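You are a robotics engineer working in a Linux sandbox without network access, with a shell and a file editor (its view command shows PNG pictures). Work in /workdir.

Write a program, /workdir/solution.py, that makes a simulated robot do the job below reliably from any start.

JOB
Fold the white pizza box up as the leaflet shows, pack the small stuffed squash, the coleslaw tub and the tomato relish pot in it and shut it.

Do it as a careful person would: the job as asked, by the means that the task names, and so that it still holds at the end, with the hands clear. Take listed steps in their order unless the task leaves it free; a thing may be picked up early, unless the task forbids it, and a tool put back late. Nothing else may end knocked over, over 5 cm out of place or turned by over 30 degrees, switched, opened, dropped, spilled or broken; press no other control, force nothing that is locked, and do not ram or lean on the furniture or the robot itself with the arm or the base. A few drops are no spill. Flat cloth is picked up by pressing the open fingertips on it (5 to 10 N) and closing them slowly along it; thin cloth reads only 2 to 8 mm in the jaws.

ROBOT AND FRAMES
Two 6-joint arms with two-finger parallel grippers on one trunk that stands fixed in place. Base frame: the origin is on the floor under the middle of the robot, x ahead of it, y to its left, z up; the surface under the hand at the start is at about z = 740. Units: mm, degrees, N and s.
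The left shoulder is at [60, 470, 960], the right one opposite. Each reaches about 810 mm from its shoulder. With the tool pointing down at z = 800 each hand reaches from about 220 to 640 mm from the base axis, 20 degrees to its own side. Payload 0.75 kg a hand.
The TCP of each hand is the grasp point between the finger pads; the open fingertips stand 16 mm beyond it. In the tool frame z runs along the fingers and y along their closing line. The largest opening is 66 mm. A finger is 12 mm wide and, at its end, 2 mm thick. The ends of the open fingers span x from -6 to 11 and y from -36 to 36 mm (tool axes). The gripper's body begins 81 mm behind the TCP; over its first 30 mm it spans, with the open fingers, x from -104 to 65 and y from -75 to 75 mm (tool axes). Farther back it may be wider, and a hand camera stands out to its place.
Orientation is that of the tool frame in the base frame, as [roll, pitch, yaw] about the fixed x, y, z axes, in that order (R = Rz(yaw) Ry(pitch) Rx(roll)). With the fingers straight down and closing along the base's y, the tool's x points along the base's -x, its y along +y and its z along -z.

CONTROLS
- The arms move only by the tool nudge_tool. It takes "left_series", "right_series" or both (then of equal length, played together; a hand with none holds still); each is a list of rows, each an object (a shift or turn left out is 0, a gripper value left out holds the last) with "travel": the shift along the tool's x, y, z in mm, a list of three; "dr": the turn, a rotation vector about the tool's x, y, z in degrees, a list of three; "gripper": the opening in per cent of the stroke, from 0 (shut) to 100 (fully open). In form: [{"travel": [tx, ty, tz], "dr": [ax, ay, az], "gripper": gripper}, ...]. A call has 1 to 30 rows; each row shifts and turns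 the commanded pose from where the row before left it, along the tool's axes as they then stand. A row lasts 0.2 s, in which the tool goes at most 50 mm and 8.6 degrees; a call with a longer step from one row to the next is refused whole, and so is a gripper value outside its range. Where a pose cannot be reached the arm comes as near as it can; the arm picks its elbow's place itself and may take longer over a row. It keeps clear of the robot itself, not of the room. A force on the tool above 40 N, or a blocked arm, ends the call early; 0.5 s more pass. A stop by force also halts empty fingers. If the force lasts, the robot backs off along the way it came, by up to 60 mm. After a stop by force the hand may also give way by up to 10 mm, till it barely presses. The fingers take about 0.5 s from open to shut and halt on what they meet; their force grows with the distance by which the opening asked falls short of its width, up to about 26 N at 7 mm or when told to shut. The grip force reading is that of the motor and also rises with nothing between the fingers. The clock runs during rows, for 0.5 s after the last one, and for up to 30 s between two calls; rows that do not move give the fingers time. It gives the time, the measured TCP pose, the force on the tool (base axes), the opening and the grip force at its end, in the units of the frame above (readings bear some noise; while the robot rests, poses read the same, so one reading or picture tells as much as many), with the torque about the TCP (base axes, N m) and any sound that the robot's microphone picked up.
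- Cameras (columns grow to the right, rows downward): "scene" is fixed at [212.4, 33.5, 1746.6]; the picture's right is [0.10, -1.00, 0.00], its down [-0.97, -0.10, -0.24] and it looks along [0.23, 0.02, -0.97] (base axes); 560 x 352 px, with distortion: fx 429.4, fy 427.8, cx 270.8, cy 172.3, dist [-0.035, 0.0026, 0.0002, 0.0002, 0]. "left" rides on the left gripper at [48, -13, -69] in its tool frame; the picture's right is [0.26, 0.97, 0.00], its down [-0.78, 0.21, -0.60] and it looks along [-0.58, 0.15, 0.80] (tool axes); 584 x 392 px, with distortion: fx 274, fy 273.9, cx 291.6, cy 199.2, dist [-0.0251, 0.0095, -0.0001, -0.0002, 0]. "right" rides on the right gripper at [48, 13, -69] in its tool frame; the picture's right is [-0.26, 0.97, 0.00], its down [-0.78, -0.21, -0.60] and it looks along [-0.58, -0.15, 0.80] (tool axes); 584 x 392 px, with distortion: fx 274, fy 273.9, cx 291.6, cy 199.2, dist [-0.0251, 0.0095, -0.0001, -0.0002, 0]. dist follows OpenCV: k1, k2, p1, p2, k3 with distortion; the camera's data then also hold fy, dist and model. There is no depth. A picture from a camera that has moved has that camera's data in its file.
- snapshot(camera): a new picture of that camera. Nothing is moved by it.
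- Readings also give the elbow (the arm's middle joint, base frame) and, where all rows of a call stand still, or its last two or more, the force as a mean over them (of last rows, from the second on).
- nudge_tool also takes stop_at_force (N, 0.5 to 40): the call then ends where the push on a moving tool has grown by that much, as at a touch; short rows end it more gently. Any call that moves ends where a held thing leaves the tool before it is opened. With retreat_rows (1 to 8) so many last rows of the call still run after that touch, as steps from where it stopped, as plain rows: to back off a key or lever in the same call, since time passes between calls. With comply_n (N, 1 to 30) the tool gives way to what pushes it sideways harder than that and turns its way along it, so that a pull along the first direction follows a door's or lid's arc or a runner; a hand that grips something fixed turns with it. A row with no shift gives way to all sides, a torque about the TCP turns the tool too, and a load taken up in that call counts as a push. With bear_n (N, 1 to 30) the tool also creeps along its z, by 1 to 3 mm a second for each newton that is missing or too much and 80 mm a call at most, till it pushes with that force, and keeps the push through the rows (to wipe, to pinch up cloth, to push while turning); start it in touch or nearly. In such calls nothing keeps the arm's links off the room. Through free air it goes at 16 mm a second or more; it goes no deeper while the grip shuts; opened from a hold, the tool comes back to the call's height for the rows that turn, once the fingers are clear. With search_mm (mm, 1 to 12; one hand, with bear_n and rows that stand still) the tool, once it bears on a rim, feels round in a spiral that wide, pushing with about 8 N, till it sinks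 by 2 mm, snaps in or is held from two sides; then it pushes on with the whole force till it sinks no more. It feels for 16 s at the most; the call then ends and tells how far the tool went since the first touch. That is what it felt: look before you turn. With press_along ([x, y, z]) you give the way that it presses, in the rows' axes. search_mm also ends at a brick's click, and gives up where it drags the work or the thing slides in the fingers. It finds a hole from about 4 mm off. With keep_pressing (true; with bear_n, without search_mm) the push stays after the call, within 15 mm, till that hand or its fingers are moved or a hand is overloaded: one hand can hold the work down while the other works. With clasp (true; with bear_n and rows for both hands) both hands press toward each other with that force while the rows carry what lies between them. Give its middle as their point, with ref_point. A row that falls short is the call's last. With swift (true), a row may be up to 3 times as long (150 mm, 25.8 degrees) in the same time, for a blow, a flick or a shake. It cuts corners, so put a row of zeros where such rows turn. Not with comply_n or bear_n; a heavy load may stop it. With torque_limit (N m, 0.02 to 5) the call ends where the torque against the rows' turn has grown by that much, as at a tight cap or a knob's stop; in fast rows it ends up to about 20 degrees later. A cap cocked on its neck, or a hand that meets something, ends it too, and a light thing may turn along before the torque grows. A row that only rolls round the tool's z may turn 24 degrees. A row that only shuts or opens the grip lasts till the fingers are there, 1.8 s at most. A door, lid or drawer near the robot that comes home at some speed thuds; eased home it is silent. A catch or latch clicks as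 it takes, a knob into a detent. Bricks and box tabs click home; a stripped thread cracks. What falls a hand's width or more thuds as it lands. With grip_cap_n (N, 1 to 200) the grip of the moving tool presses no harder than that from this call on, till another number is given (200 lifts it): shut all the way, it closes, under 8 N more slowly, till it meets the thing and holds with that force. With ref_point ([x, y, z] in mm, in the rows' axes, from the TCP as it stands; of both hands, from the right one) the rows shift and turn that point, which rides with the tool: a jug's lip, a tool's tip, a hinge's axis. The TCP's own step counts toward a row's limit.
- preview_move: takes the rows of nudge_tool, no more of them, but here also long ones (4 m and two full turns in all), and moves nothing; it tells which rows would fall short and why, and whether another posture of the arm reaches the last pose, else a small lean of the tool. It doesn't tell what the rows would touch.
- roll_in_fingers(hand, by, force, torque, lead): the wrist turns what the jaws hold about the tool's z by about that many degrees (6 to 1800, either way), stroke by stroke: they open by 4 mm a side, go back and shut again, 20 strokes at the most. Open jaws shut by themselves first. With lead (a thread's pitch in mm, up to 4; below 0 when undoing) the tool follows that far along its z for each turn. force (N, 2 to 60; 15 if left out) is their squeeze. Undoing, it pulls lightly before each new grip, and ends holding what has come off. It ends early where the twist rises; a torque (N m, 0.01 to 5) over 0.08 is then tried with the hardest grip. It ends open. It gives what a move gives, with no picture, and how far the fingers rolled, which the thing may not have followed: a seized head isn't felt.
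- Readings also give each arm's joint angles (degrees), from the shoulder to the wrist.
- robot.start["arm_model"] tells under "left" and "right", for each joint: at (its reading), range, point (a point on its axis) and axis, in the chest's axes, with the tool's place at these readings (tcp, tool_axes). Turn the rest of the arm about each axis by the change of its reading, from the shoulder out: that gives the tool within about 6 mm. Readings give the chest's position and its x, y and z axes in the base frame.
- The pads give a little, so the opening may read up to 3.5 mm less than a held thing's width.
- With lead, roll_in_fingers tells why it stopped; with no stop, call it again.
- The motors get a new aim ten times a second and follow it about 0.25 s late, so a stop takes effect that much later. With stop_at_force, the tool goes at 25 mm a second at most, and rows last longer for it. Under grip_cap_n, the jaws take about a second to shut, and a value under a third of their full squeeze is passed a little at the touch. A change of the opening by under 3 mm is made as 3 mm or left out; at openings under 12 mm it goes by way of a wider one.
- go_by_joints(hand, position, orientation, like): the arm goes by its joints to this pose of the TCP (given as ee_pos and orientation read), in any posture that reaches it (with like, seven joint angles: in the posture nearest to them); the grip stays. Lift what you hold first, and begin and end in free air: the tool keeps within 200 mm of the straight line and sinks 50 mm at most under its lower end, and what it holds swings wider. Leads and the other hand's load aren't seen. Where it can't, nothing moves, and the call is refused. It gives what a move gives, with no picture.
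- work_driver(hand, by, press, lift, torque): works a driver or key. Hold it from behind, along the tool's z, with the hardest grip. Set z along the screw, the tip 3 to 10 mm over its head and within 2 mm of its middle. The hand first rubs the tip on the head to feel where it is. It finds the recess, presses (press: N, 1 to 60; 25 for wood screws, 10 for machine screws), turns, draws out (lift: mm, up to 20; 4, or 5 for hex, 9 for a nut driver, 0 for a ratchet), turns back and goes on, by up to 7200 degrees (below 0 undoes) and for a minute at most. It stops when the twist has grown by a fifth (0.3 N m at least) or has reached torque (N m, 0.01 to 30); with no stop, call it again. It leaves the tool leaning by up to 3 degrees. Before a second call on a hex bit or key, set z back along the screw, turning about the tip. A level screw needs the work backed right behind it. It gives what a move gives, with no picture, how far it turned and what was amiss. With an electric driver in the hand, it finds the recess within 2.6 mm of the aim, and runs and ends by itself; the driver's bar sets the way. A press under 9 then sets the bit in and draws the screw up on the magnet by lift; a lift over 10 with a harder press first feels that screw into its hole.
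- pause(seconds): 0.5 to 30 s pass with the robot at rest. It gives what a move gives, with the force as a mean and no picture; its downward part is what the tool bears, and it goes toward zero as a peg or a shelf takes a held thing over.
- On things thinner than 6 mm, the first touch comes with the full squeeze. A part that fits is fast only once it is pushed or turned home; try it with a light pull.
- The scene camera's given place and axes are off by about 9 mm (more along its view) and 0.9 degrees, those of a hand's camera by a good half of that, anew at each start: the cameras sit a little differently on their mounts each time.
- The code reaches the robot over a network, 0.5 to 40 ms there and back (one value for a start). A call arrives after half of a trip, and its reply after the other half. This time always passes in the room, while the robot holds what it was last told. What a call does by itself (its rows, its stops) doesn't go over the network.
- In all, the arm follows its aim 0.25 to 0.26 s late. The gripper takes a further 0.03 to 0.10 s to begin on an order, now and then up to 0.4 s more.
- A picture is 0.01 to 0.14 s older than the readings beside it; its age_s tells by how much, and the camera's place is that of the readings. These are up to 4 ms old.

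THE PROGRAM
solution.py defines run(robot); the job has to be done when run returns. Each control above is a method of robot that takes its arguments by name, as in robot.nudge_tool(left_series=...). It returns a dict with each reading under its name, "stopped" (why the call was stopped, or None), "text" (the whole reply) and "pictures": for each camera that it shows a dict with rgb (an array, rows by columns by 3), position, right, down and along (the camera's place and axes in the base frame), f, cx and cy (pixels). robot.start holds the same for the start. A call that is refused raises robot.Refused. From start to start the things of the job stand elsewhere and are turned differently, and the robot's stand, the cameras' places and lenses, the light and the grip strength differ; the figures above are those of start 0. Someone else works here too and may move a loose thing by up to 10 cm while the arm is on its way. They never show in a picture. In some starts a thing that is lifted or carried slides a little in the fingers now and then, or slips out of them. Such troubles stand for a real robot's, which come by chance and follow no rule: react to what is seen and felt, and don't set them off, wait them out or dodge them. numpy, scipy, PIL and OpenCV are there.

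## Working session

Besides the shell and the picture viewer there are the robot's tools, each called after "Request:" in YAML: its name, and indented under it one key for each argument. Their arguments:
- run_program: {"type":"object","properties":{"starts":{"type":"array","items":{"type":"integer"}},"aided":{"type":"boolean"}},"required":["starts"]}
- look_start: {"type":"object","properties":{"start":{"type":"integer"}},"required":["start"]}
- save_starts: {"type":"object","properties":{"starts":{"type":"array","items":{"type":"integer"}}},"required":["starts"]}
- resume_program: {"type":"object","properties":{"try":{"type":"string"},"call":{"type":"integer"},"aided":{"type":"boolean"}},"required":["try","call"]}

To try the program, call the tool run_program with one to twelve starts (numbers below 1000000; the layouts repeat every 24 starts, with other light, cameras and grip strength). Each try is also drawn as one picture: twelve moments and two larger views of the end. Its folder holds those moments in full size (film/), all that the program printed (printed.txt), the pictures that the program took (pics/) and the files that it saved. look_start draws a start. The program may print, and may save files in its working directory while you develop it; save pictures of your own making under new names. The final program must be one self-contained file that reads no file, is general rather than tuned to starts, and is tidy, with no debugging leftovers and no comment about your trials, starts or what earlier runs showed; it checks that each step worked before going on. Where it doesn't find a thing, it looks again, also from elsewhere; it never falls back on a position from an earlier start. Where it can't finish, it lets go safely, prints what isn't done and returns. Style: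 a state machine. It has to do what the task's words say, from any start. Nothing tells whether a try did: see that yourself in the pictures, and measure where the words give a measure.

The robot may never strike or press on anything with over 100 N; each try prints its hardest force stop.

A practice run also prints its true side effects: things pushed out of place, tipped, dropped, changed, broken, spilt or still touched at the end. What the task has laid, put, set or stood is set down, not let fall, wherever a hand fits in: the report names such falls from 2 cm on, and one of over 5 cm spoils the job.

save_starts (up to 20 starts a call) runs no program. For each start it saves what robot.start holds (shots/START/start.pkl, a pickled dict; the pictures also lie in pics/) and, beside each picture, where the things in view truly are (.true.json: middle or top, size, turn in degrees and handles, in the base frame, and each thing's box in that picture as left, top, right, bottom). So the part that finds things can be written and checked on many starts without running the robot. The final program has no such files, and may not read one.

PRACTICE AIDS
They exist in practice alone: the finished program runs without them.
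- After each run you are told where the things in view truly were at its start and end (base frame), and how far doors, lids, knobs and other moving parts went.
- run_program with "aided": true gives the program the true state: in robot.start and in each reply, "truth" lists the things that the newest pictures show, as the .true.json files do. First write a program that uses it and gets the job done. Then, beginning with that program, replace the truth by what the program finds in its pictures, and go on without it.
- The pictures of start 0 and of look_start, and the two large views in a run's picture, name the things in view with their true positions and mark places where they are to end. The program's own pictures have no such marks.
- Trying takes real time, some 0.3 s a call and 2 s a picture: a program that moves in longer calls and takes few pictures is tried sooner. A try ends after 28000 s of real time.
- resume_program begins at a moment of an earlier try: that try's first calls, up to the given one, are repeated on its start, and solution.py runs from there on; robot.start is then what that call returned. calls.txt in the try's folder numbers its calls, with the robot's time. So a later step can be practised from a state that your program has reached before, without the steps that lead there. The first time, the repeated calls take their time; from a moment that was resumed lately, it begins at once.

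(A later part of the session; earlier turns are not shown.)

```bash
cd /workdir; cat dev/fa.py; cat dev/fs.py; cat dev/hook.py
```

```text
import pickle,sys,glob,numpy as np
from core import *
for run in sys.argv[1:]:
  for d in sorted(glob.glob(f'../runs/{run}_start*')):
    try: S=pickle.load(open(d+'/states.pkl','rb'))
    except: continue
    o=[];last=None
    for c,n,_,a in S:
        if a[14]>90 and abs(a[14]-(last or 0))>.05: o.append('%s:%.1f'%(n[:7],a[14])); last=a[14]
    print(d[8:],*o,'| be %.1f %.1f wt %.1f iw %.1f bw %.1f l %.1f'%tuple(S[-1][3][[5,6,8,9,10,11]]))
# first strokes: fs.py RUN...
from core import *
import sys,glob,re
for run in sys.argv[1:]:
  for d in sorted(glob.glob(f'../runs/{run}_start*')):
    J={}
    for l in open(d+'/joints.txt'):
        p=l.split(); J[int(p[0])]=(np.array(p[4:-1],float),p[-1])
    L=open(d+'/out.txt').read().splitlines(); i=0
    for i,l in enumerate(L):
        if l.startswith(' STEP') and 'crease' in l: cr=re.search(r"'crease': '(\w+)'",l)[1]; f=int(re.search(r"'finger': (-?\d)",l)[1]); rk=[]; done=False
        m=re.match(r'   (\d+) (\w+):',l)
        if not m: continue
        n=int(m[1])
        if m[2]=='rock': rk=(rk+[n])[-2:]
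        if m[2]=='bend' and len(globals().get('rk',[]))==2 and not done:
            done=True
            def tips(n,op=65):
                t,a=forward(1,J[n][0][12:18]); return (t+a@fingertip(f,op))[2],(t+a@fingertip(-f,op))[2]
            op,g=re.search(r'op ([\d.]+)/(\d+)',l).groups(); nx=L[i+1]; op2,g2=re.search(r'op ([\d.]+)/(\d+)',nx).groups() if ' op ' in nx else (0,0)
            o,_=tips(rk[0]); _,ii=tips(rk[1]); o2,i2=tips(n,float(op)); ln=max(k for k in J if k<n); o1,i1=tips(ln)
            res=''
            for x in L[i+1:i+9]:
                if 'straighten' in x: res=re.search(cr+r'=(\d+)',x); res=res[1] if res else '-'
            gs=[re.search(r'op ([\d.]+)/(\d+)',x)[2] for x in L[i+1:i+5] if 'bend' in x and ' op ' in x]
            q=J[n][0][12:18]
            print(d[8:].replace('_start','/'),cr,'f%+d'%f,'lev %.1f'%np.degrees((o-ii)/66),'Fr %.0f %.0f %.0f'%(J[rk[0]][0][-1],J[rk[1]][0][-1],J[n][0][-1]),'land do %.1f di %.1f'%(o1-o,i1-ii),'pinch do %.1f di %.1f'%(o2-o,i2-ii),'op',op,g,'->',*gs,'q5 %.0f q3 %.0f'%(q[4],q[2]),'rest',res,'FAIL' if gs and int(gs[0])<3 else '')


# ---- dev hook
import pickle, sys, time, zlib, traceback
np.set_printoptions(precision=1,suppress=True,linewidth=250,formatter={'float':lambda v:'%.1f'%v})
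_N={'right side':1,'left side':2,'right front ear':3,'left front ear':4,'right back ear':5,'left back ear':6,'front wall':7,'wall top':8,'inner wall':9,'back wall':10,'lid':11,'right lid wing':12,'left lid wing':13,'lid flap':14}
_S='B ns fs nfe ffe nbe fbe fw wt iw bw l nw fwg fl'.split()
class D: at={}; calls=0; truth=None; ang=np.zeros(15); shown=np.zeros(15); t=0; box=None; tilt=0; pics=0; z=0; things={}; states=[]; shots=[]; work=None; stop=None; limit=1150
def log(*a):
    with open('out.txt','a') as f: f.write(' '.join(str(x) for x in a)+'\n')
_print=print
def print(*a): log('PRINT',*a)
def _truth(r):
    for t in r.get('truth') or []:
        n=t['name']
        if n=='white pizza box': D.box=Box(vec(*t['centre'][:2],740),wrap(t['yaw']-180)); D.tilt=t['tilt']; D.z=t['centre'][2]
        elif n[16:] in _N and n.startswith('white'): D.ang[_N[n[16:]]]=t['now']
        elif 'centre' in t: D.things[n]=t
def _tr():
    o=[]
    for i in range(15):
        if abs(D.ang[i]-D.shown[i])>=1.5: o.append('%s=%.0f'%(_S[i],D.ang[i])); D.shown[i]=D.ang[i]
    for n,t in D.things.items():
        p=vec(*t['centre'],t.get('tilt',0))
        if n in D.at and norm(p-D.at[n])>2: o.append('%s %.0f,%.0f,%.0f t%.0f'%(n.split()[-1],*p)+(' B%s'%D.box.local(p[:3])[:2] if D.box else '')); D.at[n]=p
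        D.at.setdefault(n,p)
    if D.box is not None: o.append('box %.0f,%.0f %.0f'%(*D.box.centre[:2],D.box.yaw)+(' z%.0f t%.0f'%(D.z,D.tilt) if D.tilt or D.z>742 else ''))
    return ' '.join(o)
def _who():
    f=sys._getframe(2); o=[]
    while f and len(o)<2:
        if f.f_code.co_name not in('go','move','bear','glide','_go','<genexpr>','<listcomp>','_see'): o.append('%s:%d'%(f.f_code.co_name,f.f_lineno) if not o else f.f_code.co_name)
        f=f.f_back
    return '<'.join(o)
_take0=Body._take
def _take(s,r):
    D.calls+=1; D.t=r['time_s']; _take0(s,r); _truth(r); D.last=r
    if r['stopped']: log('  STOP',r['stopped'][:110])
    for l in r['text'].splitlines():
        if l.startswith('heard') or 'out of reach' in l: log('  ',l[:160])
Body._take=_take
_go0=Body.go
def _go(s,paths,*a,**k):
    ok=_go0(s,paths,*a,**k); o=[]
    for h,w in paths.items():
        b=s.box; tb=D.box or b
        o+=[h.name[0],'e',(h.pose()[0]-h.pose(h.aim.joints)[0])@b.axes,'tip',tb.local(h.tip(w[-1].finger)),'F',h.force@b.axes,'op %.1f/%.0f'%(h.opening,D.last[h.name+'_gripper_force'])]
    for h in paths: open('joints.txt','a').write(' '.join(['%d %d %d %d'%(D.calls,h.side,ok,bool(k.get('free')))]+['%.3f'%v for v in (*h.aim.joints,*inverse(h.side,*h.aim.sent),*h.joints,*h.aim.play,*h.aim.sag,*h.force)]+[_who()])+'\n')
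    log('   %d %s'%(D.calls,_who()),*o,_tr()); return ok
Body.go=_go
def _picture(s,c):
    r=s.robot.snapshot(camera=c); D.calls+=1; D.pics+=1; _truth(r); D.pic=r['pictures'][c]; D.cam=c; return D.pic
Body.picture=_picture
_fit0=Workplace.fit
def _fit(s,view,doubts):
    t0=time.process_time(); f=_fit0(s,view,doubts)
    D.shots.append(dict(n=D.pics,call=D.calls,cam=D.cam,lens={k:v for k,v in D.pic.items() if k!='rgb'},eye=view.eye,axes=view.axes,pivot=view.pivot,box=tuple(s.box),doubts=doubts,truth=D.box and tuple(D.box._replace(angles=D.ang.copy())))); pickle.dump(D.shots,open('shots.pkl','wb'))
    if not f: log('  LOOK %d %s FAILED'%(D.pics,D.cam),_tr()); return f
    b=f.box; o=[]
    for i in range(1,15):
        if s.box.doubts[i]>3 or abs(b.angles[i]-D.ang[i])>4: o.append('%s %.0f(%.0f)~%.1f'%(_S[i],b.angles[i],D.ang[i],b.doubts[i]))
    log('  LOOK %d %s %.0f %.2f blur %.1f'%(D.pics,D.cam,f.score,f.share,f.blur),'moved',s.box.local(b.centre)[:2],'%.1f'%(b.yaw-s.box.yaw),*(['err',D.box.local(b.centre)[:2],'%.1f'%(b.yaw-D.box.yaw)] if D.box else []),'rise %.1f'%(f.view.pivot-view.pivot)[2],rotvec(f.view.axes@view.axes.T)[:2],*o,'%.1fs'%(time.process_time()-t0))
    return f
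Workplace.fit=_fit
_note0=Workplace.note
def _note(s,view,item):
    r=_note0(s,view,item); t=[t for n,t in D.things.items() if item.food.name in n]
    D.spots.append(dict(n=D.pics,cam=D.cam,lens={k:v for k,v in D.pic.items() if k!='rgb'},eye=view.eye,axes=view.axes,pivot=view.pivot,food=item.food.name,foot=item.foot,heading=item.heading,truth=t)); pickle.dump(D.spots,open('spots.pkl','wb'))
    log('  SPOT %d %s %s %.2f'%(D.pics,D.cam,item.food.name,item.score),item.foot,'%.0f'%item.heading,'level',r and r.foot[2],*(['err',item.foot[:2]-t[0]['centre'][:2],'%.0f'%((item.heading-t[0]['yaw'])%180-90)] if t else [])); return r
Workplace.note=_note; D.spots=[]
_cal0=Hand.calibrate
def _cal(s,si,box,known):
    log('  CAL',s.name,[('%.0f %.2f %.1f'%(f.score,f.share,f.blur)) for _,f in si],s.camera[0]); b=_cal0(s,si,box,known)
    log('  offsets',s.offsets,s.shift,'res',[np.round(b.at(*f.box.local(f.view.pivot))-s.pose(j)[0],1).tolist() for j,f in si],'err',D.box and D.box.local(b.centre),D.box and b.yaw-D.box.yaw); return b
Hand.calibrate=_cal
_choose0=Workplace.choose
def _choose(s,tasks,later=()):
    t0=time.process_time(); st=_choose0(s,tasks,later)
    if not st: log(' NOSTEP',type(tasks[0][0]).__name__); return st
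    log(' STEP',type(st).__name__,{k:(_S[v.panel] if k=='crease' else v) for k,v in vars(st).items() if k in('crease','finger','corner','middle','x','pick','place','wing')},'margin %.0f'%st.margin(s,Places.of(s.box))[0],'at',s.box.centre[:2],'%.0f'%s.box.yaw,'cpu %.1f'%(time.process_time()-t0)); return st
Workplace.choose=_choose
for _c in (Drag,Slide):
    def _wrap(f):
        def g(s,work,path): log(' CARRY',type(s).__name__,s.way.point,work.box.centre[:2],'%.0f'%work.box.yaw,'->',path[-1].centre[:2],'%.0f'%path[-1].yaw); return f(s,work,path)
        return g
    _c.carry=_wrap(_c.carry)
def _state(name,f):
    def g(s):
        log('== %s call %d t %.0f cpu %.0f'%(name,D.calls,D.t,time.process_time()),'angles',' '.join('%s=%.0f'%(_S[i],a) for i,a in enumerate(s.work.box.angles) if a>3))
        w=s.work; r,room=w.robot,w.room; w.robot=w.room=None
        if room is not None and not getattr(D,'room',0): D.room=1; pickle.dump(vars(room),open('room.pkl','wb'))
        D.states.append((D.calls,name,_plain(s),D.ang.copy())); w.robot,w.room=r,room; pickle.dump(D.states,open('states.pkl','wb'))
        if name==D.stop or D.calls>D.limit: return 'done'
        return f(s)
    return g
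def _plain(o):
    if isinstance(o,(Job,Workplace,Hand)): return ('obj',type(o).__name__,{k:_plain(v) for k,v in vars(o).items() if k!='hands'})
    if isinstance(o,tuple) and hasattr(o,'_fields'): return ('nt',type(o).__name__,[_plain(v) for v in o])
    if isinstance(o,dict): return ('dict','',[(_plain(k),_plain(v)) for k,v in o.items()])
    return copy.deepcopy(o)
def _unplain(o):
    if isinstance(o,tuple) and len(o)==3 and isinstance(o[0],str):
        if o[0]=='dict': return {_unplain(k):_unplain(v) for k,v in o[2]}
        c=globals()[o[1]]
        if o[0]=='nt': return c(*map(_unplain,o[2]))
        x=c.__new__(c); vars(x).update({k:_unplain(v) for k,v in o[2].items()}); return x
    if isinstance(o,dict): return {k:_unplain(v) for k,v in o.items()}
    return o
for _n,_f in list(vars(Job).items()):
    if callable(_f) and _f.__code__.co_argcount==1 and not _n.startswith('_') and _n not in ('locked',): setattr(Job,_n,_state(_n,_f))
RESUME=None
def run(robot):
    _truth(robot.start)
    try:
        if RESUME:
            import base64
            (D.calls,name,st,D.ang),room=min(pickle.loads(zlib.decompress(base64.b64decode(RESUME))),key=lambda r:norm(_unplain(r[0][2]).work.right.reading[0]-robot.start['right_ee_pos'])); D.limit=D.calls+D.more; old=_unplain(st); job=Job(robot); w=old.work
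            w.robot=robot; w.hands={-1:w.left,1:w.right}; w.room=Room.__new__(Room); vars(w.room).update(room)
            for k,v in vars(job.work).items(): vars(w).setdefault(k,v)
            vars(job).update(vars(old)); job.run(name)
        else: Job(robot).run()
    except Exception: log(traceback.format_exc())
    log('END call %d t %.0f cpu %.0f'%(D.calls,D.t,time.process_time()),' '.join('%s=%.0f'%(_S[i],a) for i,a in enumerate(D.ang) if a>3))
```

```bash
cd /workdir; cat src/i_pack.py
```

```text
# ---------------------------------------------------------------- packing

class Food(NamedTuple):
    name: str
    width: float
    length: float
    height: float
    spot: tuple  # its place in the box
    likely: float  # the least score of a sighting

    @property
    def oblong(self):
        return self.length > self.width

    def packed(self):
        """The food in its place, in the box's frame."""
        return Item(self, vec(*self.spot, CARD), 90)


FOODS = [Food("relish pot", 42, 42, 30, (42, -42), .73), Food("coleslaw tub", 56, 56, 38, (42, 24), .73),
         Food("squash", 55, 123, 37, (-44, -7), .62)]


class Item(NamedTuple):
    """A food where it stands: the middle of its foot, and the heading of its length."""
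    food: Food
    foot: np.ndarray
    heading: float = 0
    score: float = 0

    def body(self):
        """Points round its top."""
        rim = Spotter.ROUND * vec(self.food.length, self.food.width, 0) / 2
        return self.foot + Z * self.food.height + rim @ about(2, self.heading).T

    def seated(self, level):
        return self._replace(foot=vec(*self.foot[:2], level))


class Spotter:
    """Finds a food by its rim: a pale lid on something darker, or yellow flesh on something less yellow."""

    ROUND = np.column_stack([cosd(np.arange(0, 360, 9)), sind(np.arange(0, 360, 9)), np.zeros(40)])
    # By how much a side faces the camera, how far below the top its silhouette runs.
    RIM, BELLY = ((-.1, .2), (0, 6)), ((.05, .4), (7.5, 17))
    POWER = .16

    def __init__(self, view, food):
        self.view, self.food = view, food
        red, green, blue = cv2.split(view.colour)
        pale = (blue > .78 * red) & (view.green < .9) & (blue > 40)
        yellow = (np.minimum(green, .8 * red) - blue) / (red + green + blue + 15)
        self.filling = ((blue < .55 * red) & (view.green < 0) if food.oblong else pale).astype("f4")
        self.tone = np.clip(yellow / .06, 0, 5) if food.oblong else (
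            np.log((blue + 15) / np.sqrt(red + 15)) / .18 - .6 * np.clip(view.green, 0, 2))

    def outline(self, feet, headings, every=1):
        """Points of the silhouette and their outward normals; on the camera's side it runs below the rim."""
        half, spins, power = vec(self.food.length, self.food.width, 2) / 2, about(2, -headings), self.POWER * self.food.oblong
        signs, sizes = np.sign(self.ROUND[::every]), np.abs(self.ROUND[::every])
        points, normals = (signs * sizes ** (1 - power) * half) @ spins, unit(signs * sizes ** (1 + power) / half) @ spins
        points = feet[:, None] + points + Z * self.food.height
        sight = self.view.eye - points
        facing = (normals * sight).sum(-1, keepdims=True) / np.maximum(sight[..., 2:], 1)
        return points - Z * np.interp(facing, *(self.BELLY if self.food.oblong else self.RIM)), normals

    def scores(self, feet, headings, slack, every=1):
        view = self.view
        points, normals = self.outline(feet, headings, every)
        slack = max(slack, 1.3 * norm(feet[0] - view.eye) / view.focal[0])
        inner, outer = (view.pixels(points + normals * step) for step in (-slack, slack))
        step = np.tanh(view.sample(self.tone, inner) - view.sample(self.tone, outer))
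        seen = 1 - view.sample(view.covered, inner)
        middle = points.mean(1, keepdims=True)
        filled = view.sample(self.filling, view.pixels(middle + .72 * (points - middle)))
        if not self.food.oblong:
            below = points[..., 2] < feet[:, 2:] + self.food.height - 4
            step = step - .8 * below * view.sample(self.filling, outer)
        return ((step - .6 * (1 - filled)) * seen + .15 * (1 - seen)).mean(1)

    def best(self, middle, reach, shunned=(), box=None):
        """The likeliest place within some reach of a point, away from the shunned ones and not behind the box."""
        view, food = self.view, self.food
        feet = middle + 4 * np.array([(x, y, 0) for x in range(-reach // 4, reach // 4 + 1) for y in range(-reach // 4, reach // 4 + 1)])
        for point in shunned:
            feet = feet[norm((feet - point)[:, :2]) > 25]
        tops = view.pixels(feet[:, None] + Z * food.height + self.ROUND[::7] * food.width / 4)
        feet = feet[view.sample(self.filling, tops).mean(1) > .7]
        if box and len(feet):
            sights = feet + Z * food.height - view.eye
            feet = feet[SHEET.shades(box.frames(), view.eye, unit(sights))[0] > norm(sights)]
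        if not len(feet):
            return Item(food, NOWHERE)
        headings = np.arange(0, 180, 10 if food.oblong else 180)
        scores = np.array([self.scores(feet, np.full(len(feet), heading), 4, 2) for heading in headings])
        items = []
        for _ in range(3):
            heading, foot = np.unravel_index(scores.argmax(), scores.shape)
            items.append(self.refine(feet[foot], headings[heading]))
            scores[:, norm(feet - feet[foot]) < 20] = -1
        return max(items, key=lambda item: item.score)

    def refine(self, foot, heading):
        """Climb to the best fit; from near by, the size also tells how far off it is."""
        sight = unit(foot + Z * self.food.height - self.view.eye)
        free = [X, Y, 2 * sight * (norm(foot - self.view.eye) < 350)]
        moves = np.array(list(itertools.product(*[(0, -1, 1)] * 3, (0, -1, 1) if self.food.oblong else (0,))))
        for pitch in (3, 3, 2, 2, 1.5, 1.5, 1, 1, 1, .5, .5):
            feet, headings = foot + pitch * moves[:, :3] @ free, heading + pitch * moves[:, 3]
            scores = self.scores(feet, headings, max(pitch, 1.2))
            best = np.argmax(scores - .01 * np.maximum(np.abs(feet[:, 2] - TABLE - BOARD / 2) - BOARD, 0))
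            foot, heading = feet[best], headings[best]
        return Item(self.food, foot, heading, self.scores(feet, headings, 2.5)[best])


class Grip(NamedTuple):
    """How a hand stands to hold a food: the camera's heading, the lean toward it, and the lean to the side."""
    side: int
    heading: float
    tilt: float
    roll: float = 0

    def way(self, item, back=0, up=0):
        axes = turn(vec(cosd(self.heading), sind(self.heading), 0) * self.roll) @ lean(self.heading, self.tilt)
        tcp = item.foot + Z * (item.food.height - 7 + up) - back * axes[:, 2]
        return Way(tcp + axes @ fingertip(0, 0), axes)

    def lookout(self, item):
        way = self.way(item, 42 + .27 * item.food.length)
        return way.shifted(way.axes[:, 0] * .24 * item.food.length)

    def awkwardness(self):
        return .35 * self.tilt + .6 * abs(self.roll)


class Pick(Step):
    """Take a food from above."""
    CARRY, SQUEEZE = 62, 5.5

    def __init__(self, item, pick):
        self.item, self.pick, self.side = item, pick, pick.side

    @classmethod
    def grips(cls, work, item):
        """For each hand and lean, the best way to take a food where it stands, and the room it leaves."""
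        others = np.vstack([work.box.centre + outline_of(work.box, 2) @ work.box.axes.T,
                            *(other.body() for other in work.items.values() if other.food != item.food)])
        rolls = (0, 9, -9, 18, -18) if item.food.oblong else (0,)
        for (side, hand), tilt, roll in itertools.product(work.hands.items(), (0, 14, 21, 27, 38), rolls):
            bearing = atand(*(item.foot - SHOULDER[side])[1::-1])
            headings = item.heading + vec(0, 180) if item.food.oblong else bearing + vec(0, 20, -20, 45, -45, 75, -75)
            rooms = []
            for grip in (Grip(side, heading, tilt, roll) for heading in headings):
                ways = [grip.lookout(item), grip.way(item), grip.way(item, up=cls.CARRY)]
                room = min(work.room.leeway(hand, ways, Places(NOWHERE[None], vec(0)), low=False)[0], AMPLE - grip.awkwardness())
                if room > 5 and gap(ways[1], others) > 5:
                    rooms.append((grip, room))
            if rooms:
                yield max(rooms, key=lambda pair: pair[1])

    def aim(self, work, hand):
        """Look at the food from just above, and correct the grip."""
        food = self.item.food
        work.travel(hand, self.pick.lookout(self.item), self.CARRY + 30 if hand is work.left else work.ceiling())
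        seen = work.spot(hand, self.item)
        if not seen:
            work.doubt(self.item)
            raise Setback(f"the {food.name} is not where it was")
        spin = (seen.heading - self.item.heading + 90) % 180 - 90 if food.oblong else 0
        if norm((seen.foot - self.item.foot)[:2]) > 20 or abs(spin) > 10:
            raise Setback(f"the {food.name} is not quite where it was")
        self.item, self.pick = seen, self.pick._replace(heading=self.pick.heading + spin)

    def take(self, work, hand):
        """Close on the food gently."""
        food, grasp = self.item.food, self.pick.way(self.item)
        work.home_in(hand, [self.pick.way(self.item, 36)])
        work.glide(hand, [grasp], step=12)
        work.move(hand, [grasp._replace(grip=0)] * 9, grip_cap_n=self.SQUEEZE + 1.5 * (not food.oblong))
        if abs(hand.opening - food.width + 2) > 6:
            raise Setback(f"the {food.name} is not between the fingers")

    def carry(self, work, hand, ways, **options):
        width = hand.opening
        if not work.move(hand, [way._replace(width=width, grip=0) for way in ways], free=True, **options) or hand.opening < width - 6:
            work.lose(self.item.food)
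            raise Setback(f"the {self.item.food.name} did not stay in the fingers")

    def set_down(self, work, hand, way):
        """Lower the food to where the hand stands at this waypoint, and let go of it."""
        self.carry(work, hand, [way.shifted(Z * up) for up in (7, 1)], step=5)
        work.move(hand, [way.shifted(Z)] * 3)


class Fetch(Pick):
    """Move a food that no hand can pack from where it stands to where the packed ones stood."""

    @classmethod
    def option(cls, work, item):
        astray = work.packed and norm((np.mean(list(work.packed.values()), 0) - item.foot)[:2]) > 40
        grips = list(cls.grips(work, item)) if astray else []
        return grips and cls(item, max(grips, key=lambda pair: pair[1] - .5 * abs(pair[0].roll))[0])

    def carry_out(self, work):
        hand = work.hands[self.side]
        self.aim(work, hand)
        self.take(work, hand)
        shift = (np.mean(list(work.packed.values()), 0) - self.item.foot) * [1, 1, 0]
        if self.item.food.oblong:
            along = about(2, self.item.heading) @ X
            shift = along * np.clip(shift @ along, -135, 135)
        moved = self.item._replace(foot=self.item.foot + shift)
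        self.carry(work, hand, [self.pick.way(item, up=16) for item in (self.item, moved)], step=15)
        self.set_down(work, hand, self.pick.way(moved))
        work.items[moved.food] = moved
        work.glide(hand, [self.pick.way(moved, *off) for off in ((0, 30), (30, self.CARRY))], step=20)


class Pack(Pick):
    """Carry a food level just over the walls and set it down in its place."""

    def __init__(self, item, pick, heading, room):
        super().__init__(item, pick)
        self.place, self.room = pick._replace(heading=heading), room
        self.keys = {pick.side: [self.place.way(item.food.packed(), up=up) for up in (self.CARRY, 0)]}

    @classmethod
    def options(cls, work, item):
        obstacles = np.vstack([outline_of(work.box, 1), *(food.packed().body() for food in work.packed)])
        options = []
        for pick, room in cls.grips(work, item):
            for heading in (90, -90) if item.food.oblong else range(-170, 181, 20):
                place = pick._replace(heading=heading)
                if min(gap(place.way(item.food.packed(), *off), obstacles) for off in ((0, 0), (0, 30), (30, cls.CARRY))) > 6:
                    options.append(cls(item, pick, heading, room))
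        return options

    def spin(self, yaw):
        return wrap(self.place.heading + yaw - self.pick.heading)

    def margin(self, work, places):
        start, end = self.pick.way(self.item, up=self.CARRY), self.keys[self.side][0]
        shares = vec(0, .33, .67, 1)
        tcps = start.tcp() + shares[:, None] * (places.at([end.tcp()]) - start.tcp())
        axes = about(2, shares * self.spin(places.yaws)[:, None]) @ start.axes
        return np.minimum(np.minimum(super().margin(work, places), work.hands[self.side].spare(tcps, axes)), self.room)

    def over(self, box, share):
        """A waypoint on the way from where the food stood to its place."""
        start, end = self.item.seated(TABLE + CARD), box.at(*self.item.food.packed().foot)
        return self.pick._replace(heading=self.pick.heading + share * self.spin(box.yaw)).way(
            start._replace(foot=start.foot + share * (end - start.foot)), up=self.CARRY)

    def carry_out(self, work):
        hand, food, aimed = work.hands[self.side], self.item.food, work.box
        self.aim(work, hand)
        self.take(work, hand)
        self.carry(work, hand, [self.over(aimed, share) for share in (0, .2, .4)], step=20)
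        if work.moved_meanwhile() and self.margin(work, Places.of(work.box))[0] < 0:
            self.carry(work, hand, [self.over(aimed, .2), self.over(aimed, 0), self.pick.way(self.item, up=14)], step=15)
            self.set_down(work, hand, self.pick.way(self.item))
            raise Setback("the box was not where it had been")
        there = self.place.way(food.packed()).placed(work.box)
        self.carry(work, hand, [*(self.over(work.box, share) for share in (.6, .8, 1)), there.shifted(Z * 14)], step=15)
        self.set_down(work, hand, there)
        work.packed[food] = work.items.pop(food).foot
        work.glide(hand, work.placed([self.place.way(food.packed(), *off) for off in ((0, 30), (30, self.CARRY))]), step=20)
```

```bash
cd /workdir/dev; python3 fs.py 099 2>&1 | cut -c1-150 | awk '{print}' | grep -E "FAIL" ; echo; python3 fs.py 099 | wc -l; python3 fs.py 099 | grep -v FAIL | grep -E "fwg" | cut -c1-150; python3 fa.py 099; cd ..; cat runs/*/printed.txt 2>/dev/null | grep -iE "where it" | sort | uniq -c; grep -h PRINT runs/09*/out.txt | sort | uniq -c | sort -rn | head -30
```

```text
099/20 fl f-1 lev -0.2 Fr 20 23 22 land do 1.7 di -0.9 pinch do 1.4 di -0.8 op 62.2 11 -> 0 0 0 q5 44 q3 103 rest - FAIL
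099/20 fl f-1 lev 0.1 Fr 20 19 24 land do 1.8 di -0.9 pinch do 1.4 di -0.7 op 59.8 11 -> 0 0 0 q5 51 q3 89 rest - FAIL
099/20 fl f-1 lev -0.1 Fr 8 23 23 land do 1.5 di -0.3 pinch do 1.2 di -0.3 op 63.2 11 -> 0 0 0 q5 38 q3 113 rest - FAIL
099/23 fwg f-1 lev -1.9 Fr 20 14 23 land do 0.7 di -0.4 pinch do 0.5 di -0.3 op 64.4 10 -> 0 0 0 q5 47 q3 99 rest - FAIL
099/23 fwg f-1 lev -2.0 Fr 22 16 25 land do 0.2 di -0.5 pinch do 0.1 di -0.4 op 64.4 11 -> 0 0 0 q5 48 q3 98 rest - FAIL
099/23 fwg f-1 lev -1.6 Fr 20 15 24 land do 0.6 di -0.3 pinch do 0.3 di -0.2 op 62.7 9 -> 0 0 0 q5 49 q3 97 rest - FAIL
099/23 fwg f-1 lev -1.9 Fr 25 13 25 land do 0.6 di -0.1 pinch do 0.5 di -0.2 op 62.0 9 -> 0 0 0 q5 49 q3 95 rest - FAIL
099/27 fwg f-1 lev -2.6 Fr 24 12 26 land do 0.2 di -0.1 pinch do 0.0 di -0.1 op 64.2 10 -> 0 0 0 q5 63 q3 70 rest - FAIL
099/27 fwg f-1 lev -2.6 Fr 26 14 21 land do -0.1 di -0.0 pinch do -0.1 di -0.1 op 61.1 8 -> 0 0 0 q5 63 q3 69 rest - FAIL
099/27 fwg f-1 lev -2.5 Fr 18 13 22 land do 0.2 di -0.3 pinch do 0.3 di -0.1 op 60.8 9 -> 0 0 0 q5 63 q3 69 rest - FAIL
099/27 fwg f-1 lev -2.3 Fr 16 12 25 land do 0.6 di 0.1 pinch do 0.3 di 0.1 op 63.2 6 -> 0 0 0 q5 61 q3 72 rest - FAIL
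099/33 fwg f+1 lev -1.2 Fr 18 12 21 land do 1.4 di -0.2 pinch do 0.4 di -0.5 op 65.5 10 -> 0 0 0 q5 56 q3 80 rest - FAIL

167
099/0 fwg f-1 lev -2.8 Fr 24 11 25 land do -0.3 di -0.4 pinch do -0.1 di -0.3 op 61.6 11 -> 11 11 4 q5 46 q3 98 rest 19 
099/0 fwg f-1 lev -2.8 Fr 24 12 25 land do -0.1 di -0.3 pinch do 0.0 di -0.2 op 64.4 7 -> 7 7 2 q5 46 q3 98 rest 44 
099/16 fwg f-1 lev -2.4 Fr 19 12 26 land do -0.2 di -0.1 pinch do -0.3 di -0.2 op 62.9 8 -> 9 10 0 q5 46 q3 100 rest - 
099/19 fwg f+1 lev -2.3 Fr 20 13 24 land do 0.1 di -0.4 pinch do 0.2 di -0.1 op 63.0 10 -> 10 9 8 q5 66 q3 64 rest 21 
099/20 fwg f-1 lev -0.8 Fr 24 13 22 land do 0.5 di -0.5 pinch do 0.5 di -0.5 op 61.9 10 -> 12 9 0 q5 48 q3 97 rest - 
099/20 fwg f-1 lev -0.7 Fr 24 14 26 land do 0.8 di -0.6 pinch do 0.5 di -0.6 op 63.9 6 -> 8 7 0 q5 48 q3 97 rest 48 
099/21 fwg f-1 lev -2.0 Fr 22 14 22 land do 0.3 di -0.2 pinch do -0.0 di -0.3 op 62.7 11 -> 10 0 0 q5 48 q3 97 rest - 
099/21 fwg f-1 lev -1.9 Fr 21 13 26 land do -0.1 di -0.4 pinch do -0.2 di -0.3 op 63.4 8 -> 8 5 8 q5 48 q3 96 rest 41 
099/23 fwg f-1 lev -2.0 Fr 22 13 24 land do 0.2 di -0.5 pinch do 0.1 di -0.5 op 63.0 7 -> 7 3 0 q5 50 q3 94 rest - 
099/23 fwg f-1 lev -1.8 Fr 22 15 22 land do 0.5 di -0.1 pinch do 0.2 di -0.4 op 57.4 5 -> 8 2 0 q5 49 q3 96 rest 44 
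099/27 fwg f-1 lev -2.5 Fr 20 14 28 land do 0.0 di 0.2 pinch do -0.2 di 0.0 op 62.3 10 -> 10 9 7 q5 61 q3 74 rest 21 
099/32 fwg f+1 lev -1.8 Fr 19 12 26 land do 0.2 di -0.2 pinch do 0.2 di -0.4 op 64.3 9 -> 10 10 8 q5 63 q3 67 rest 22 
099/33 fwg f+1 lev -1.6 Fr 24 12 26 land do 0.4 di -0.6 pinch do 0.4 di -0.7 op 62.6 10 -> 10 10 0 q5 58 q3 77 rest - 
099/33 fwg f+1 lev -1.6 Fr 21 12 22 land do 0.6 di -0.2 pinch do 0.4 di -0.7 op 63.2 6 -> 8 6 0 q5 58 q3 76 rest 49 
099/37 fwg f+1 lev -2.8 Fr 24 14 26 land do -0.0 di 0.1 pinch do -0.1 di -0.3 op 59.3 11 -> 10 10 0 q5 70 q3 56 rest - 
099/37 fwg f+1 lev -2.7 Fr 23 15 22 land do 0.1 di -0.1 pinch do -0.1 di -0.3 op 61.9 8 -> 8 7 0 q5 68 q3 59 rest 46 
099/46 fwg f+1 lev -2.8 Fr 22 13 23 land do 0.1 di -0.4 pinch do 0.1 di -0.2 op 63.4 10 -> 10 10 0 q5 53 q3 86 rest - 
099/46 fwg f+1 lev -2.6 Fr 17 14 27 land do -0.1 di -0.5 pinch do -0.6 di -0.8 op 60.5 8 -> 7 4 0 q5 51 q3 88 rest 53 
099/6 fwg f-1 lev -1.5 Fr 25 12 23 land do 0.2 di -0.7 pinch do 0.2 di -0.5 op 63.6 10 -> 10 0 0 q5 37 q3 116 rest - 
099/6 fwg f-1 lev -1.3 Fr 22 14 26 land do 1.0 di -0.1 pinch do 0.4 di -0.3 op 62.5 9 -> 6 6 8 q5 37 q3 115 rest 45 
099_start0 bend_fl:103.3 bend_fl:103.2 bend_fl:103.1 raise_l:103.7 tuck_li:103.1 press_l:103.0 | be 101.1 100.0 wt 82.3 iw 96.8 bw 89.6 l 91.0
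099_start16 bend_fl:103.3 bend_fl:103.2 raise_l:103.7 pack:103.6 tuck_li:103.1 press_l:102.9 | be 92.0 99.1 wt 84.7 iw 94.4 bw 90.2 l 91.4
099_start19 bend_fl:103.3 bend_fl:103.2 bend_fl:103.1 raise_l:103.7 tuck_li:103.1 press_l:102.9 | be 101.0 96.9 wt 90.6 iw 88.6 bw 89.2 l 92.7
099_start20 bend_fl:103.3 bend_fl:103.2 raise_l:103.7 tuck_li:103.1 press_l:102.9 | be 96.7 97.8 wt 81.9 iw 97.2 bw 90.7 l 91.5
099_start21 bend_fl:103.3 bend_fl:103.2 bend_fl:103.1 raise_l:103.8 tuck_li:103.7 tuck_li:103.1 press_l:102.9 | be 100.5 99.5 wt 81.8 iw 97.3 bw 90.5 l 90.0
099_start23 bend_fl:103.3 bend_fl:103.2 bend_fl:103.1 raise_l:103.8 tuck_li:103.1 press_l:102.9 | be 99.8 98.7 wt 81.4 iw 97.6 bw 90.7 l 91.5
099_start27 bend_fl:102.8 raise_l:103.3 tuck_li:102.6 press_l:102.5 | be 95.6 99.7 wt 81.6 iw 97.4 bw 90.6 l 92.1
099_start32 bend_fl:103.3 bend_fl:103.2 bend_fl:103.1 raise_l:103.7 pack:103.6 tuck_li:103.1 press_l:102.9 | be 101.1 98.1 wt 90.9 iw 88.3 bw 89.8 l 90.9
099_start33 bend_fl:103.3 bend_fl:103.2 bend_fl:103.1 bend_fl:101.4 raise_l:103.8 tuck_li:103.1 press_l:103.0 | be 99.9 96.7 wt 89.3 iw 89.9 bw 90.1 l 90.2
099_start37 bend_fl:103.3 bend_fl:103.2 bend_fl:103.1 raise_l:103.8 pack:103.7 tuck_li:103.1 press_l:102.9 | be 97.3 98.5 wt 91.0 iw 88.2 bw 89.7 l 91.2
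099_start46 bend_fl:103.2 bend_fl:103.1 raise_l:103.7 tuck_li:103.1 press_l:102.9 | be 90.0 97.9 wt 91.0 iw 88.2 bw 90.1 l 90.4
099_start6 bend_fl:103.2 bend_fl:103.1 raise_l:103.6 tuck_li:103.0 press_l:102.8 | be 100.1 97.6 wt 84.4 iw 94.7 bw 90.7 l 92.0
     33 PRINT The box is folded, packed and shut.
     15 PRINT lock front: the box is not to be seen
     13 PRINT raise lid: the lid's wing is not between the fingers
      9 PRINT raise lid: there is no room to work at the box
      9 PRINT pack: the relish pot is out of reach
      5 PRINT bend flaps: the card did not come up
      5 PRINT Not done: the job got no further than 'raise front'.
      4 PRINT lock front: the box was not where it had been
      4 PRINT Not done: the job got no further than 'lock front'.
      2 PRINT tuck lid: the box was not where it had been
      2 PRINT pack: the relish pot is not where it was
      2 PRINT pack: some of the food is not to be seen
      2 PRINT Not done: the job got no further than 'raise lid'.
      1 PRINT tuck lid: the lid would not come down
      1 PRINT raise sides: a move fell short
      1 PRINT pack: the relish pot is not quite where it was
      1 PRINT pack: the coleslaw tub is not where it was
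      1 PRINT pack: the coleslaw tub is not quite where it was
      1 PRINT Not done: the job got no further than 'pack'.
```

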